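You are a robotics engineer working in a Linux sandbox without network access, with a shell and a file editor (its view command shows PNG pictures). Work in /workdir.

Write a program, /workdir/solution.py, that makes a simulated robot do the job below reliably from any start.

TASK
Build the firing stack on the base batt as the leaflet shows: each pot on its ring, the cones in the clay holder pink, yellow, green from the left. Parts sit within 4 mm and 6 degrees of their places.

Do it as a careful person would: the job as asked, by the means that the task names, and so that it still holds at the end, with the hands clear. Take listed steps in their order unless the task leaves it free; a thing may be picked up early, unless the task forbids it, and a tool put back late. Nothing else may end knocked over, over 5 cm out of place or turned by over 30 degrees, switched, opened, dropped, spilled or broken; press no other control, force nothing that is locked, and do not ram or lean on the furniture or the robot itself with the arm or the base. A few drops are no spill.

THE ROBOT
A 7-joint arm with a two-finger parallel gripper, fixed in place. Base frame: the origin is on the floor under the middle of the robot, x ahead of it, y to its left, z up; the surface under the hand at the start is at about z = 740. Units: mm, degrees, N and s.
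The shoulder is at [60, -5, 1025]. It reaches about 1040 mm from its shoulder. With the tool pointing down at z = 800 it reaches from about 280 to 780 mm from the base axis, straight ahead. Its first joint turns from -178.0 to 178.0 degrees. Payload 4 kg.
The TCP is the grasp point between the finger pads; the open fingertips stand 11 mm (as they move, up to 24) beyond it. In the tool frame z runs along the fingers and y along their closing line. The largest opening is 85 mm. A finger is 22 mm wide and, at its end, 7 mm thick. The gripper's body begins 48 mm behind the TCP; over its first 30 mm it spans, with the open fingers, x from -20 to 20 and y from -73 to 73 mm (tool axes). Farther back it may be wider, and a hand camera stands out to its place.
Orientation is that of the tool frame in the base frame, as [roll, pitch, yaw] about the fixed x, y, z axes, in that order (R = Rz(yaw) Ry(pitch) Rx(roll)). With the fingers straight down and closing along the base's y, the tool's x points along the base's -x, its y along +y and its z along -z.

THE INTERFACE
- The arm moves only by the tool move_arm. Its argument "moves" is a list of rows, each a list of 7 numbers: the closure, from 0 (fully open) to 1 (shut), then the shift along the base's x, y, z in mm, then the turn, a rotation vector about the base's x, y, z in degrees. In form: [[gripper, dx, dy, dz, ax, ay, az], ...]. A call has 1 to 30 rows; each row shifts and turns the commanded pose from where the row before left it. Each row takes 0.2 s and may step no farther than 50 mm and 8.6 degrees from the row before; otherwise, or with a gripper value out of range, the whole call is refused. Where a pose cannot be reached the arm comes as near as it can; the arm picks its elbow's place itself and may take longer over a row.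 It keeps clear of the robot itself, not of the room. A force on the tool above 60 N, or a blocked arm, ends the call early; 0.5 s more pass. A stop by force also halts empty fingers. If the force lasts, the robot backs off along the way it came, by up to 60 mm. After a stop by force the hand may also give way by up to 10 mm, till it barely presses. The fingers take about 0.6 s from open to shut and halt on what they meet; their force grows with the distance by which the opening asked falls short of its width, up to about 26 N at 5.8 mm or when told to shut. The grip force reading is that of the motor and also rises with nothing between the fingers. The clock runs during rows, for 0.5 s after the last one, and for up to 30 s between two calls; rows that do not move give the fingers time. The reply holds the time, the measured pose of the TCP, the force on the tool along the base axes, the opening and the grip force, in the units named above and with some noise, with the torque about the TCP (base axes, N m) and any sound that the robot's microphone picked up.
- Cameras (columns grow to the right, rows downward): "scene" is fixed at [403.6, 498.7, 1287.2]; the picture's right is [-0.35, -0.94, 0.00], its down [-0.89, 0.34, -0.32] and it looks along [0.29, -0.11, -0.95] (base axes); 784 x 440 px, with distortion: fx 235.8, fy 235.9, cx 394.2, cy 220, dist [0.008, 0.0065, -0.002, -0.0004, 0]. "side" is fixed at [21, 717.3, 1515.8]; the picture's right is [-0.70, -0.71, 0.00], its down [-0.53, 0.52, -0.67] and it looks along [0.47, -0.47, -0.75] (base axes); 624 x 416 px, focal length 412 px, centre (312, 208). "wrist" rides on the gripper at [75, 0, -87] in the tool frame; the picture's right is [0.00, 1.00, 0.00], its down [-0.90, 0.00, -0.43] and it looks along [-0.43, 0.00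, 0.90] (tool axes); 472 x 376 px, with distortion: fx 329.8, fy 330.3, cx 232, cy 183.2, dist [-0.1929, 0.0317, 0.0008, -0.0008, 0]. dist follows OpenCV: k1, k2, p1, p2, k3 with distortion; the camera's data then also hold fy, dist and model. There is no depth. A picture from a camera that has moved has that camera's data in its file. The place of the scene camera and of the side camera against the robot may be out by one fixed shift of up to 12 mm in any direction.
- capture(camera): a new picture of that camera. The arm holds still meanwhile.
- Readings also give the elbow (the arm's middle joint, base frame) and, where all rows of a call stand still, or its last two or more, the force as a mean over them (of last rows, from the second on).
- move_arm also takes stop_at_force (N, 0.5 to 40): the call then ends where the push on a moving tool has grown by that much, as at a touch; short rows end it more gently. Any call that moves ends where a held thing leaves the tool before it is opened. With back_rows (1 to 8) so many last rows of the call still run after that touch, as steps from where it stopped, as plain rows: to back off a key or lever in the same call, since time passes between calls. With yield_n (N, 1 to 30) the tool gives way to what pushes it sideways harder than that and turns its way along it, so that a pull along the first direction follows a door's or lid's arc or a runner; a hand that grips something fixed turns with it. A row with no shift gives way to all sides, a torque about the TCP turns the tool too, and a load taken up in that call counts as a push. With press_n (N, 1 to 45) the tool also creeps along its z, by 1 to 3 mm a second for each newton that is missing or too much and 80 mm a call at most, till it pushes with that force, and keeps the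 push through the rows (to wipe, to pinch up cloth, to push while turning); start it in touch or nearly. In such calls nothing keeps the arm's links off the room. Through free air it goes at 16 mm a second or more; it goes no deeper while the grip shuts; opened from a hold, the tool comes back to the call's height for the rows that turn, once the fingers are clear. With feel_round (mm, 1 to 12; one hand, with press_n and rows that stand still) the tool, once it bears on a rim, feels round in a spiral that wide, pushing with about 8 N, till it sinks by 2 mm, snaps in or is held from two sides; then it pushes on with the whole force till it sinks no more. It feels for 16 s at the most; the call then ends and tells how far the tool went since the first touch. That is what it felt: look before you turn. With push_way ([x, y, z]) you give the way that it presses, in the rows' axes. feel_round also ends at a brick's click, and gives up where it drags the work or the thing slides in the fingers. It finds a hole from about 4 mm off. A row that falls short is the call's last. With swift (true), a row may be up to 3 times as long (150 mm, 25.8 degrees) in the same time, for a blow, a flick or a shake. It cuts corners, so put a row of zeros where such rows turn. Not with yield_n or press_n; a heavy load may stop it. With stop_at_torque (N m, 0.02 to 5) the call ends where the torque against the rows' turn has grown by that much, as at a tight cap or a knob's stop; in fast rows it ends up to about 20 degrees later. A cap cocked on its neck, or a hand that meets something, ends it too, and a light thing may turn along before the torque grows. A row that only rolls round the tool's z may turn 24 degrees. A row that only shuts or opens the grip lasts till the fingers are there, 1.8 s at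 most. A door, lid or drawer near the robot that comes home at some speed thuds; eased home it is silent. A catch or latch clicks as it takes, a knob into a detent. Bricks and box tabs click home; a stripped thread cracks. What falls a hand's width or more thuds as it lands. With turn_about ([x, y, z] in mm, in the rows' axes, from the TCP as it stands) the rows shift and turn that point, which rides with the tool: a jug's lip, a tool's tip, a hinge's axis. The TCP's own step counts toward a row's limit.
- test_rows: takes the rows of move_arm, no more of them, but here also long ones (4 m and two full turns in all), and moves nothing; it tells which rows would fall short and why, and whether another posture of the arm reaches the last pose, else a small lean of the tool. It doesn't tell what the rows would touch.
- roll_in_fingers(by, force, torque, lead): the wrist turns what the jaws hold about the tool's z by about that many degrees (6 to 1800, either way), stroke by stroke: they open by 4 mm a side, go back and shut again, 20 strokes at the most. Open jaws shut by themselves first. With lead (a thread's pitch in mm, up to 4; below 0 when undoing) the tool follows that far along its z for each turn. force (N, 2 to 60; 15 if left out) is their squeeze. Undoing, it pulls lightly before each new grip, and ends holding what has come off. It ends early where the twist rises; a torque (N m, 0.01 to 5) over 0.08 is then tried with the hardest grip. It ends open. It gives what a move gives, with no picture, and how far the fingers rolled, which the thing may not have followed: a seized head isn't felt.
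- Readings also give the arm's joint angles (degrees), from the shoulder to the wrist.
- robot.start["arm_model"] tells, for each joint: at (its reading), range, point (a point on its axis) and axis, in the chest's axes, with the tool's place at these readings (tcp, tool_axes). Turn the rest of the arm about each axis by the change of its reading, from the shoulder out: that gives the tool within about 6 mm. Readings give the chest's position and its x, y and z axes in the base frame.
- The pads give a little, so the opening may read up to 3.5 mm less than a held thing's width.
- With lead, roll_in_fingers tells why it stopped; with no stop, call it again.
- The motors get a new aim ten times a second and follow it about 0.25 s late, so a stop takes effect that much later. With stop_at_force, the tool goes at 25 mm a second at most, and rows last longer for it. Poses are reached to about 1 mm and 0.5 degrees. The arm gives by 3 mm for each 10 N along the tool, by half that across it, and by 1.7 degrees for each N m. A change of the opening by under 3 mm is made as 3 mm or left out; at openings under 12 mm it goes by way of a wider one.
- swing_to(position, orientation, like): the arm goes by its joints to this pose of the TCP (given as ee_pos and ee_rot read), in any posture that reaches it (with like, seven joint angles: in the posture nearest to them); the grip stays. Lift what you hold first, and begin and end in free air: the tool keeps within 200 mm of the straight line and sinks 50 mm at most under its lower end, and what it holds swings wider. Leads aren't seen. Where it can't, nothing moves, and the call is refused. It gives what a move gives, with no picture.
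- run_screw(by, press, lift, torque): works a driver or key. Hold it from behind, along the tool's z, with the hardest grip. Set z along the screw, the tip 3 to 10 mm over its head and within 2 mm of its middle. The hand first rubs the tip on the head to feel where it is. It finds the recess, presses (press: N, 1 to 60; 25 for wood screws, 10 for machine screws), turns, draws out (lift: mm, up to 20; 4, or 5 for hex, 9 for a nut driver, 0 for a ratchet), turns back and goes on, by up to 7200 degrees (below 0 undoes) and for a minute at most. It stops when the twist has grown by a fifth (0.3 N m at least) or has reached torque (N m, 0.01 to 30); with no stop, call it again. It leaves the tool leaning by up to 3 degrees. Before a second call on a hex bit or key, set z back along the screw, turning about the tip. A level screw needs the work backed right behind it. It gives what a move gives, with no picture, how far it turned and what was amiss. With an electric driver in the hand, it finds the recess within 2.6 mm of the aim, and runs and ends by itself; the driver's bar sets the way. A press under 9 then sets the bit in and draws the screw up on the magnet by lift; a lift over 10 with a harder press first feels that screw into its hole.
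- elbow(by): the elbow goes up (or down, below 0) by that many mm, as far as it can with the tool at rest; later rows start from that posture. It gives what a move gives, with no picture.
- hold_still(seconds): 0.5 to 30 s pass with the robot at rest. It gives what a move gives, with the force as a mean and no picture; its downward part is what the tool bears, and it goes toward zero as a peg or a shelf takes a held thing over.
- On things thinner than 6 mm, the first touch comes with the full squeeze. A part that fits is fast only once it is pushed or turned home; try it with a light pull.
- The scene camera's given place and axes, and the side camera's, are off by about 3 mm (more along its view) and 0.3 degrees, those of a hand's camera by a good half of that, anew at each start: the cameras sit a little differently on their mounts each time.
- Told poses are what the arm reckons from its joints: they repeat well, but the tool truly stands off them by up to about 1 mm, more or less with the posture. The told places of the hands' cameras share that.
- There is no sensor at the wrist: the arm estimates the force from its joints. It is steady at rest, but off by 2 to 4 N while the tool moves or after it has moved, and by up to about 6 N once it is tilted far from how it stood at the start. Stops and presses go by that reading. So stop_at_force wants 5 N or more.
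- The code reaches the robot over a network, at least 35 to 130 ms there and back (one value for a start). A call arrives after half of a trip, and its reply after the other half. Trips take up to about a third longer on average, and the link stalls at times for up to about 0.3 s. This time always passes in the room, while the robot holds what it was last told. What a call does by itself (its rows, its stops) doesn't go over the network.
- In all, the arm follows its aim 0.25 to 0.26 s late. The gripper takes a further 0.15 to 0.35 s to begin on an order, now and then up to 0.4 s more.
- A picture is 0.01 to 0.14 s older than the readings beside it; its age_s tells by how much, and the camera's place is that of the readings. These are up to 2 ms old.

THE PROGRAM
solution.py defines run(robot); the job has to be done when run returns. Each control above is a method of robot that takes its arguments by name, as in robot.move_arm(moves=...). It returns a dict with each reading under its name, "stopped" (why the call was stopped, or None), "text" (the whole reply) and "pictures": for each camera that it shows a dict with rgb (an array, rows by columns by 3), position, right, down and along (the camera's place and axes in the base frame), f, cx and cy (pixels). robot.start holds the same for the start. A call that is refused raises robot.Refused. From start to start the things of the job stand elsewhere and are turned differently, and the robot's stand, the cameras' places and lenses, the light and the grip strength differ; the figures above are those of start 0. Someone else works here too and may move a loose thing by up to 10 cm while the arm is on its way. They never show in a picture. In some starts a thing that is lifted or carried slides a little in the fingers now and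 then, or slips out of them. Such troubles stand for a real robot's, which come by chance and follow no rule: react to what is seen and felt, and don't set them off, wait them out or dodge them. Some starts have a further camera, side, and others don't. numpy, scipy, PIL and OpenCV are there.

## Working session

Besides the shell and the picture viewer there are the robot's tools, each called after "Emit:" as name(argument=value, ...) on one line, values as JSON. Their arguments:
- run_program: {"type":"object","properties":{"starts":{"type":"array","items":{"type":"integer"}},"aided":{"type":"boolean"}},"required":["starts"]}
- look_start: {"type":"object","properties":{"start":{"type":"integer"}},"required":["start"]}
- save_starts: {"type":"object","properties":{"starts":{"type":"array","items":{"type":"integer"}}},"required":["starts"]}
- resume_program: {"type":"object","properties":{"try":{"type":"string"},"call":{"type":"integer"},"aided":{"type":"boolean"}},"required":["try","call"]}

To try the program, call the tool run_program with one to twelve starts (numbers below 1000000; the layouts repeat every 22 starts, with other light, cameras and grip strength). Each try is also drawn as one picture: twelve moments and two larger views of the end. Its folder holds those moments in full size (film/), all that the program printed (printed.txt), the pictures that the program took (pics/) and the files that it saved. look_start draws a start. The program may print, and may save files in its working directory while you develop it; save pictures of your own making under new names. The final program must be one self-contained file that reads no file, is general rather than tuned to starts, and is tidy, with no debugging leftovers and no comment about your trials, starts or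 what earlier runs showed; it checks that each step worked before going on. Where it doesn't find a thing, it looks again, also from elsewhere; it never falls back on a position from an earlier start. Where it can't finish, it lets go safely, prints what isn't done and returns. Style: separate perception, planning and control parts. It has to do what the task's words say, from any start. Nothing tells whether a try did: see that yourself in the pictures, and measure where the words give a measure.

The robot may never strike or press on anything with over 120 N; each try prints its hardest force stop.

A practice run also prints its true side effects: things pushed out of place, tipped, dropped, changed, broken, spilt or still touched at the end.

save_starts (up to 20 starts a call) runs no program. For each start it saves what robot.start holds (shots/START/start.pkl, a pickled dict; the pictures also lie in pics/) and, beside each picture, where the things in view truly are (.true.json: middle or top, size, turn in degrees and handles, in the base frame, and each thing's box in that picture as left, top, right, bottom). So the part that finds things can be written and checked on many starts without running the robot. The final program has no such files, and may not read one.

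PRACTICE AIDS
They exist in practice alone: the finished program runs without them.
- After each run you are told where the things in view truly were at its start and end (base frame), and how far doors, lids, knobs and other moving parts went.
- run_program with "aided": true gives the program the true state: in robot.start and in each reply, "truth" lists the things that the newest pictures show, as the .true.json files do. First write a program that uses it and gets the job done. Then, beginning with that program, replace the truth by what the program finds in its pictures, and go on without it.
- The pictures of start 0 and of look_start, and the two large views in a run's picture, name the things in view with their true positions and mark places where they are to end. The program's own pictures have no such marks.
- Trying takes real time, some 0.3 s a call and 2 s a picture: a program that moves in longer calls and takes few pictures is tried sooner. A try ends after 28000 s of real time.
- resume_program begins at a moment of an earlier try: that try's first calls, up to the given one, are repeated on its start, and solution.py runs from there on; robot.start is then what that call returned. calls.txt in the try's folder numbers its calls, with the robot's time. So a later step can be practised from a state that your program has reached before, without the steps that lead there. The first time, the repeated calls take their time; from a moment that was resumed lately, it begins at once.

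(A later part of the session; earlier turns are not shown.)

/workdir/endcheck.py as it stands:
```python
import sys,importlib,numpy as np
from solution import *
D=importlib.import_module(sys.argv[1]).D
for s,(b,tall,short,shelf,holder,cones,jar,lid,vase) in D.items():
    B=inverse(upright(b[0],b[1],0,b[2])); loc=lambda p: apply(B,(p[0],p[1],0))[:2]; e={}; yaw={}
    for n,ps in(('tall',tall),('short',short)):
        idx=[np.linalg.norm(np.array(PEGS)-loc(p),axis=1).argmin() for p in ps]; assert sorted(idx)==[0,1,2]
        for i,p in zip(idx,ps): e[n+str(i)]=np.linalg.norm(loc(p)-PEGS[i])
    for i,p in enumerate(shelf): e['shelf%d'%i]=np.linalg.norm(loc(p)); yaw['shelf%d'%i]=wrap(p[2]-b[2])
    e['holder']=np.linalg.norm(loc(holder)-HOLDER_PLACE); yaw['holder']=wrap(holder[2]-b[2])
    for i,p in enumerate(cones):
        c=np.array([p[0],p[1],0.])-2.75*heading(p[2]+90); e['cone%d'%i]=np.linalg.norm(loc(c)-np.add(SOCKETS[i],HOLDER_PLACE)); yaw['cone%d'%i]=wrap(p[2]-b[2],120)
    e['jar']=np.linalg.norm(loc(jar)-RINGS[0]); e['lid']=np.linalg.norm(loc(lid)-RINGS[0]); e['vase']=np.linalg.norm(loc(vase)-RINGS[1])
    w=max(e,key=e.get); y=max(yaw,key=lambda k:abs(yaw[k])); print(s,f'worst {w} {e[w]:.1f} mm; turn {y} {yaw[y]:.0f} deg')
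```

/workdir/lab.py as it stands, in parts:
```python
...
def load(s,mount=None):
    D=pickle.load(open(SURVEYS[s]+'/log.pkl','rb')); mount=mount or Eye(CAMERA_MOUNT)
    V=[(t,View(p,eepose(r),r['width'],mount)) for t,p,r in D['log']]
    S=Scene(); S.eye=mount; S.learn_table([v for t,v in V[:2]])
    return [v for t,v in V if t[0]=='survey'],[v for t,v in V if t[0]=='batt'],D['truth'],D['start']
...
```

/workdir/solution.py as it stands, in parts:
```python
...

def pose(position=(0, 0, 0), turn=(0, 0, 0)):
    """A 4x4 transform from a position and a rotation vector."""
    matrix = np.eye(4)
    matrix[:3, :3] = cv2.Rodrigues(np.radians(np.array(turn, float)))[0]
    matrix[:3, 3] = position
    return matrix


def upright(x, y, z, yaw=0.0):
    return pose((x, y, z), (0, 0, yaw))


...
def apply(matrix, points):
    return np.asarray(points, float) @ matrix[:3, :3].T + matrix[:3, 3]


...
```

```bash
cd /workdir && cat > end054.py <<'EOF'
D={
520014:((455,137,-179),[(371,193),(536,195),(455,79)],[(537,194),(372,193),(456,78)],[(455,137,180),(455,137,-179)],(455,186,-178),[(486,191,-58),(457,191,-58),(425,185,-178)],(521,114),(521,113),(389,112)),
520015:((229,-507,170),[(156,-436),(320,-465),(219,-564)],[(157,-437),(320,-465),(219,-565)],[(229,-509,170),(229,-507,171)],(237,-459,170),[(266,-464,170),(240,-455,-70),(210,-449,-70)],(289,-543),(290,-543),(159,-519)),
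520016:((555,-309,-142),[(591,-354),(586,-213),(455,-314)],[(591,-355),(585,-213),(455,-315)],[(555,-310,-142),(556,-309,-142)],(525,-270,-142),[(544,-249,98),(524,-270,-141),(500,-284,-21)],(622,-288),(622,-288),(518,-368)),
520017:((468,-159,-130),[(513,-196),(372,-185),(479,-60)],[(372,-185),(513,-197),(479,-59)],[(469,-159,-130),(469,-159,-130)],(432,-127,-130),[(449,-100,-9),(432,-127,-129),(411,-145,-10)],(530,-124),(529,-124),(444,-225)),
520018:((459,276,-45),[(360,295),(500,317),(477,177)],[(500,318),(359,295),(477,178)],[(459,276,-45),(459,276,-45)],(425,241,-45),[(403,258,-165),(423,236,-166),(446,219,-46)],(429,341),(430,341),(523,247)),
520019:((286,-527,-178),[(201,-474),(289,-585),(367,-467)],[(202,-474),(289,-586),(367,-467)],[(287,-528,-178),(287,-528,-178)],(284,-478,-178),[(314,-477,-177),(284,-478,-176),(257,-475,-57)],(354,-549),(353,-549),(222,-554)),
520020:((520,-209,-141),[(556,-254),(420,-217),(549,-113)],[(420,-217),(550,-114),(557,-255)],[(522,-210,-142),(521,-209,-142)],(490,-171,-142),[(513,-147,-22),(485,-169,99),(466,-189,-142)],(587,-187),(587,-187),(483,-270)),
520021:((487,-182,-131),[(391,-207),(531,-221),(499,-82)],[(391,-208),(500,-83),(531,-222)],[(489,-184,-131),(488,-183,-131)],(451,-150,-131),[(470,-127,-131),(445,-149,109),(430,-167,-11)],(550,-148),(550,-148),(462,-247)),
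520022:((479,-242,-138),[(503,-144),(379,-255),(518,-285)],[(518,-286),(503,-144),(379,-255)],[(479,-241,-138),(479,-242,-139)],(446,-205,-138),[(467,-181,-18),(446,-205,-139),(423,-226,-139)],(545,-215),(545,-216),(446,-304)),
520023:((262,-516,-172),[(269,-573),(172,-471),(337,-449)],[(172,-472),(336,-450),(268,-574)],[(262,-517,-172),(262,-517,-172)],(255,-467,-172),[(285,-463,-173),(255,-467,-173),(228,-466,-52)],(331,-532),(330,-531),(199,-549)),
}
EOF
python3 endcheck.py end054; python3 endpics.py end054; md5sum solution.py runs/054_start520023/solution.py runs/053_start520002/solution.py; grep -H . runs/05[34]_start*/printed.txt | grep -v "stack is built"
```

```text
520014 worst short0 1.4 mm; turn shelf0 -1 deg
520015 worst shelf0 2.0 mm; turn shelf1 1 deg
520016 worst tall1 1.3 mm; turn cone1 1 deg
520017 worst cone2 2.0 mm; turn cone0 1 deg
520018 worst cone0 1.5 mm; turn cone1 -1 deg
520019 worst short2 1.4 mm; turn cone1 2 deg
520020 worst shelf0 2.2 mm; turn shelf0 -1 deg
520021 worst shelf0 2.8 mm; turn shelf0 0 deg
520022 worst shelf0 1.0 mm; turn shelf1 -1 deg
520023 worst short2 2.1 mm; turn cone0 -1 deg
a6fa732e82959a63743a46164d42274f  solution.py
a6fa732e82959a63743a46164d42274f  runs/054_start520023/solution.py
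a6fa732e82959a63743a46164d42274f  runs/053_start520002/solution.py
runs/053_start520002/printed.txt:Setback: the cone holder slipped out of the fingers.
runs/053_start520002/printed.txt:Setback: the cone holder has moved.
runs/053_start520002/printed.txt:Setback: the bowl slipped out of the fingers.
runs/053_start520010/printed.txt:Setback: the yellow cone does not sit right.
runs/053_start520012/printed.txt:Setback: the tall prop slipped out of the fingers.
runs/054_start520015/printed.txt:Setback: the dish slipped out of the fingers.
runs/054_start520019/printed.txt:Setback: the cone holder has moved.
```

View /workdir/v/end0.png

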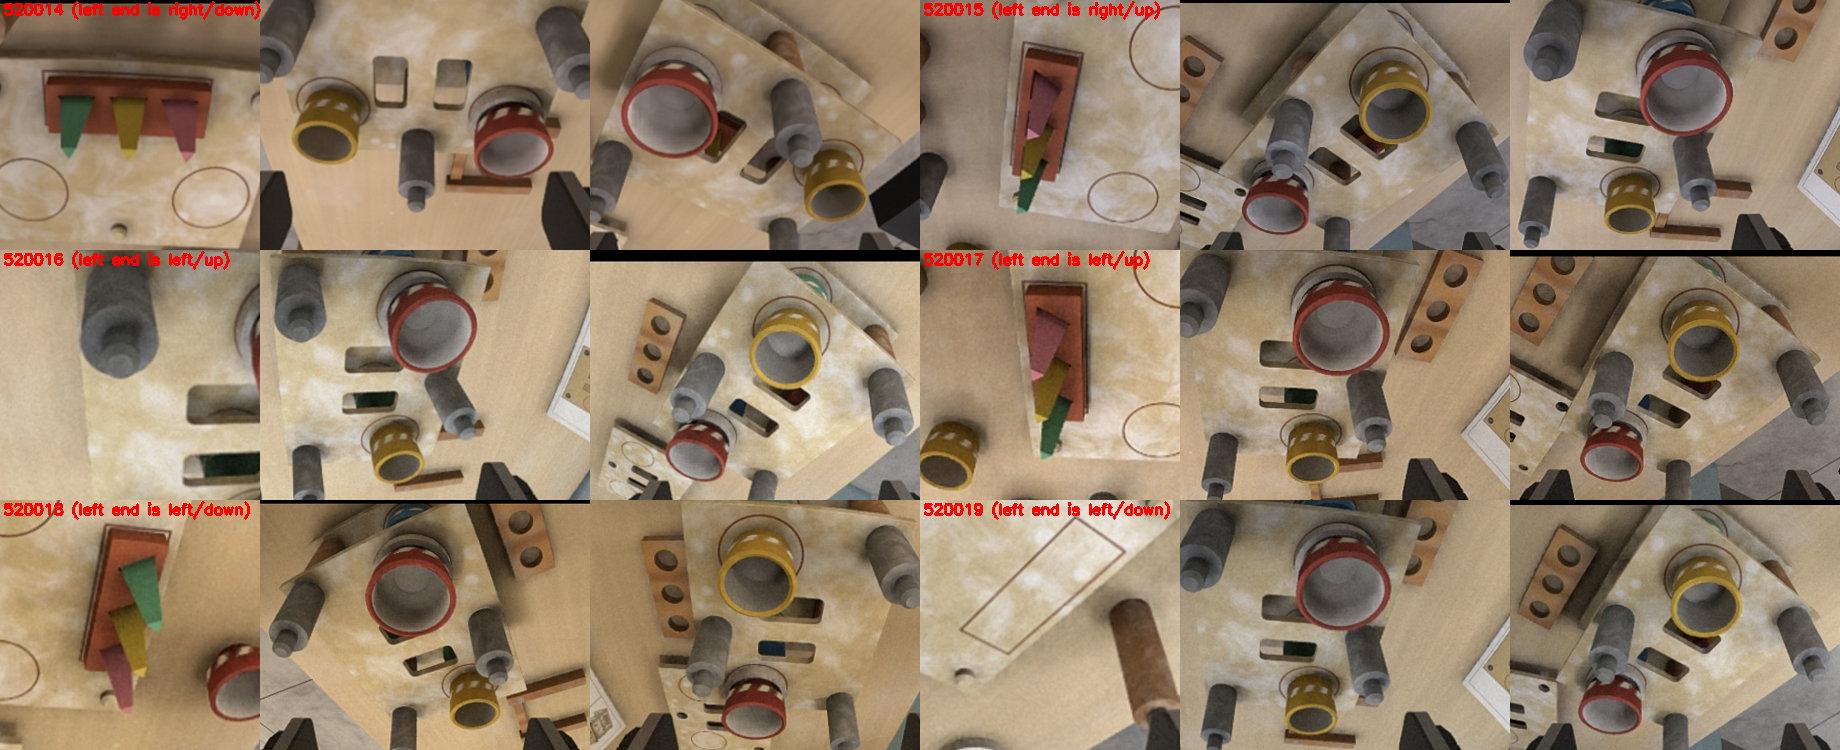

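View /workdir/v/end1.png

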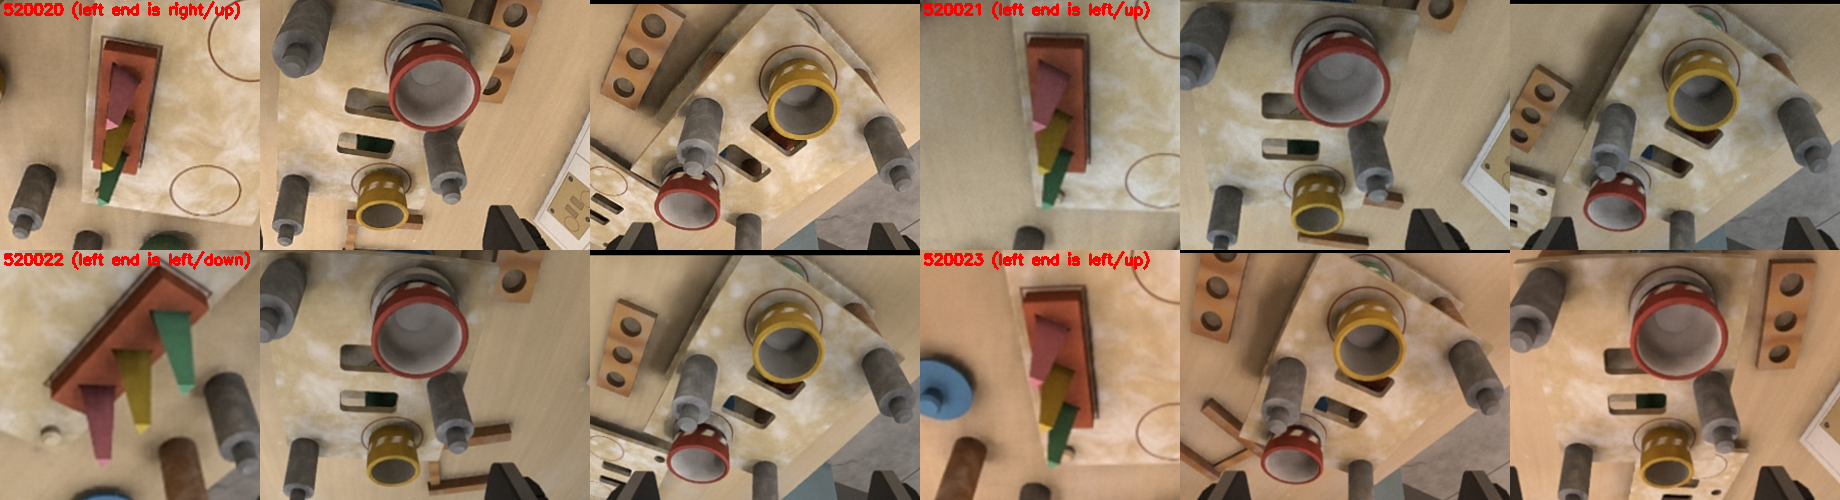

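View /workdir/runs/054_start520015/film.png

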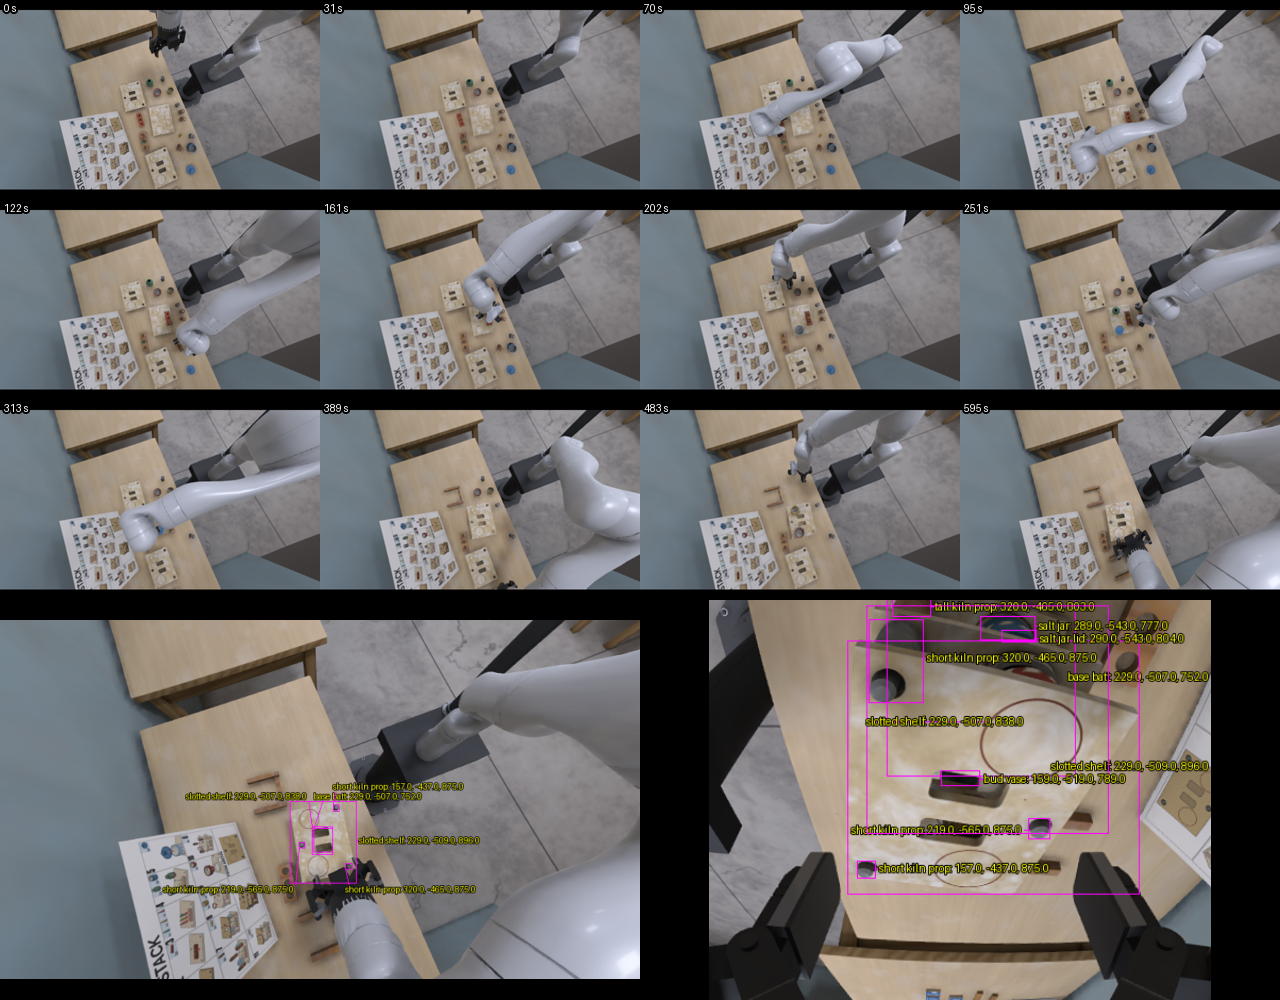

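```bash
cd /workdir && cat > endpics3.py <<'EOF'
import glob,json,cv2,numpy as np
from solution import *
from end054 import D
def pics(s):
    return [(json.load(open(f)),f[:-4]+'png') for f in sorted(glob.glob(f'runs/054_start{s}/pics/*_wrist.json'),key=lambda f:int(f.split('/')[-1].split('_')[0]))]
def proj(j,P):
    R=np.array([j['right'],j['down'],j['along']]); Q=(np.atleast_2d(P)-j['position'])@R.T
    K=np.array([[j['f'],0,j['cx']],[0,j['fy'],j['cy']],[0,0,1]]); return cv2.projectPoints(Q,np.zeros(3),np.zeros(3),K,np.array(j['dist'],float))[0][:,0]
rows=[]
for s in (520016,520019):
    b=D[s][0]; B=upright(b[0],b[1],740,b[2]); P=pics(s); t=[]
    good=[]
    for i,(j,f) in enumerate(P):
        px=proj(j,apply(B,[(-50,-49,30),(50,-49,30)])); c=apply(B,(0,-49,30)); d=c-np.array(j['position'])
        if 45<i<105 and (px>20).all() and (px<(452,340)).all() and 200<np.linalg.norm(d)<420 and d@j['along']/np.linalg.norm(d)>.85: good.append(i)
    for i in [good[k] for k in np.linspace(0,len(good)-1,4).astype(int)]:
        j,f=P[i]; im=cv2.imread(f); p=proj(j,apply(B,[(-62,-49,16)]))[0]
        cv2.putText(im,'L',tuple(int(x) for x in p),0,.7,(255,0,0),2); cv2.putText(im,f'{s} pic {i}',(3,14),0,.5,(0,0,255),2); t.append(im)
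    rows.append(np.hstack(t))
cv2.imwrite('v/end3.png',np.vstack(rows))
EOF
python3 endpics3.py; md5sum solution.py
```

```text
a6fa732e82959a63743a46164d42274f  solution.py
```

View /workdir/v/end3.png

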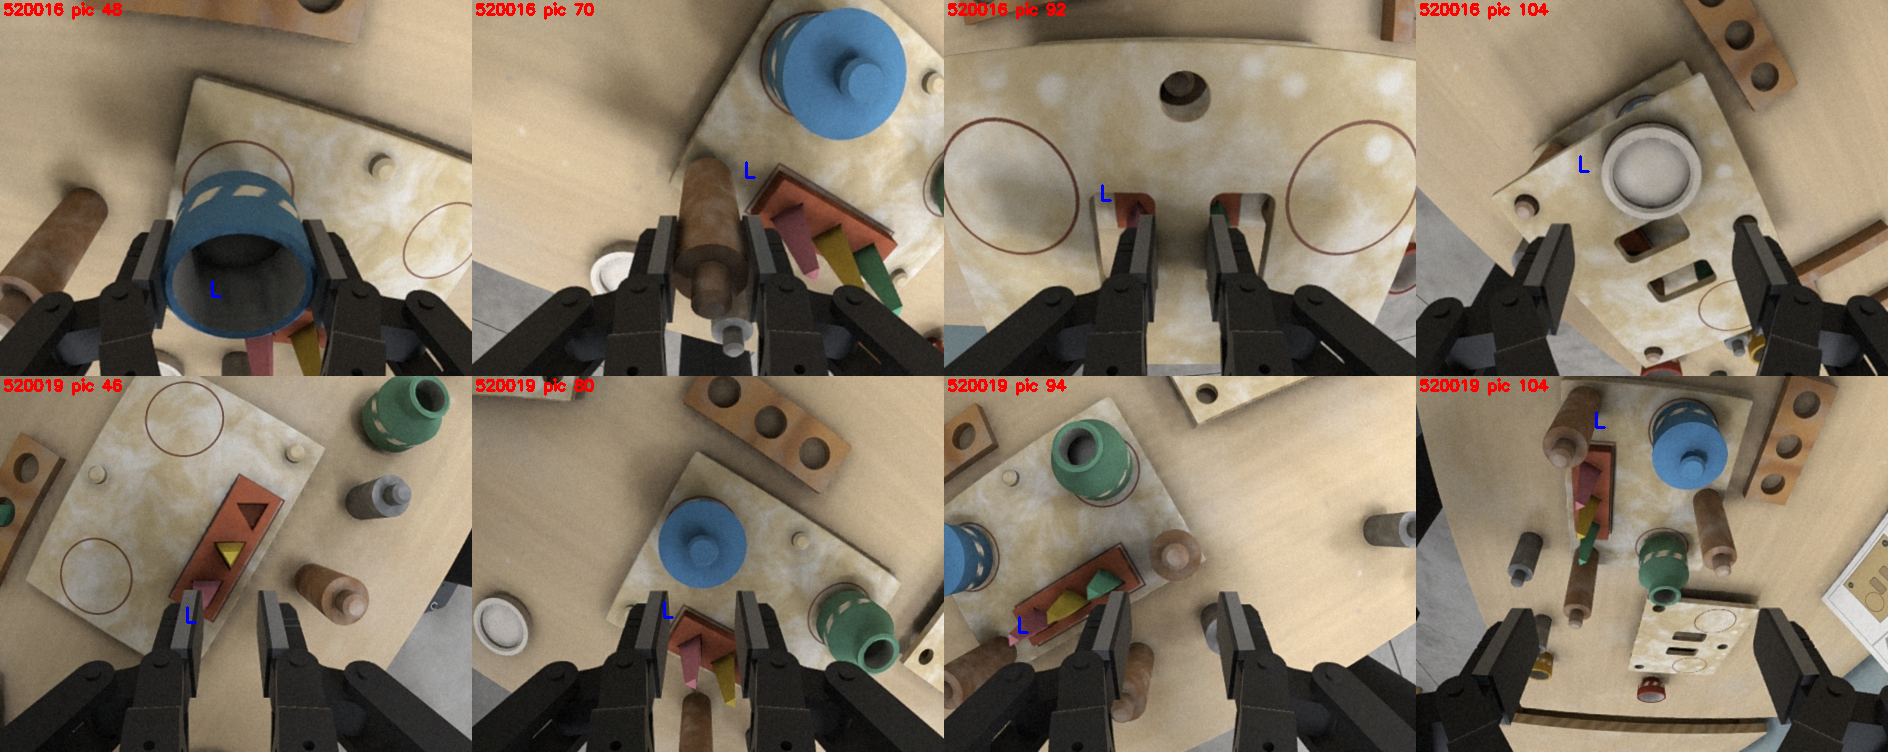

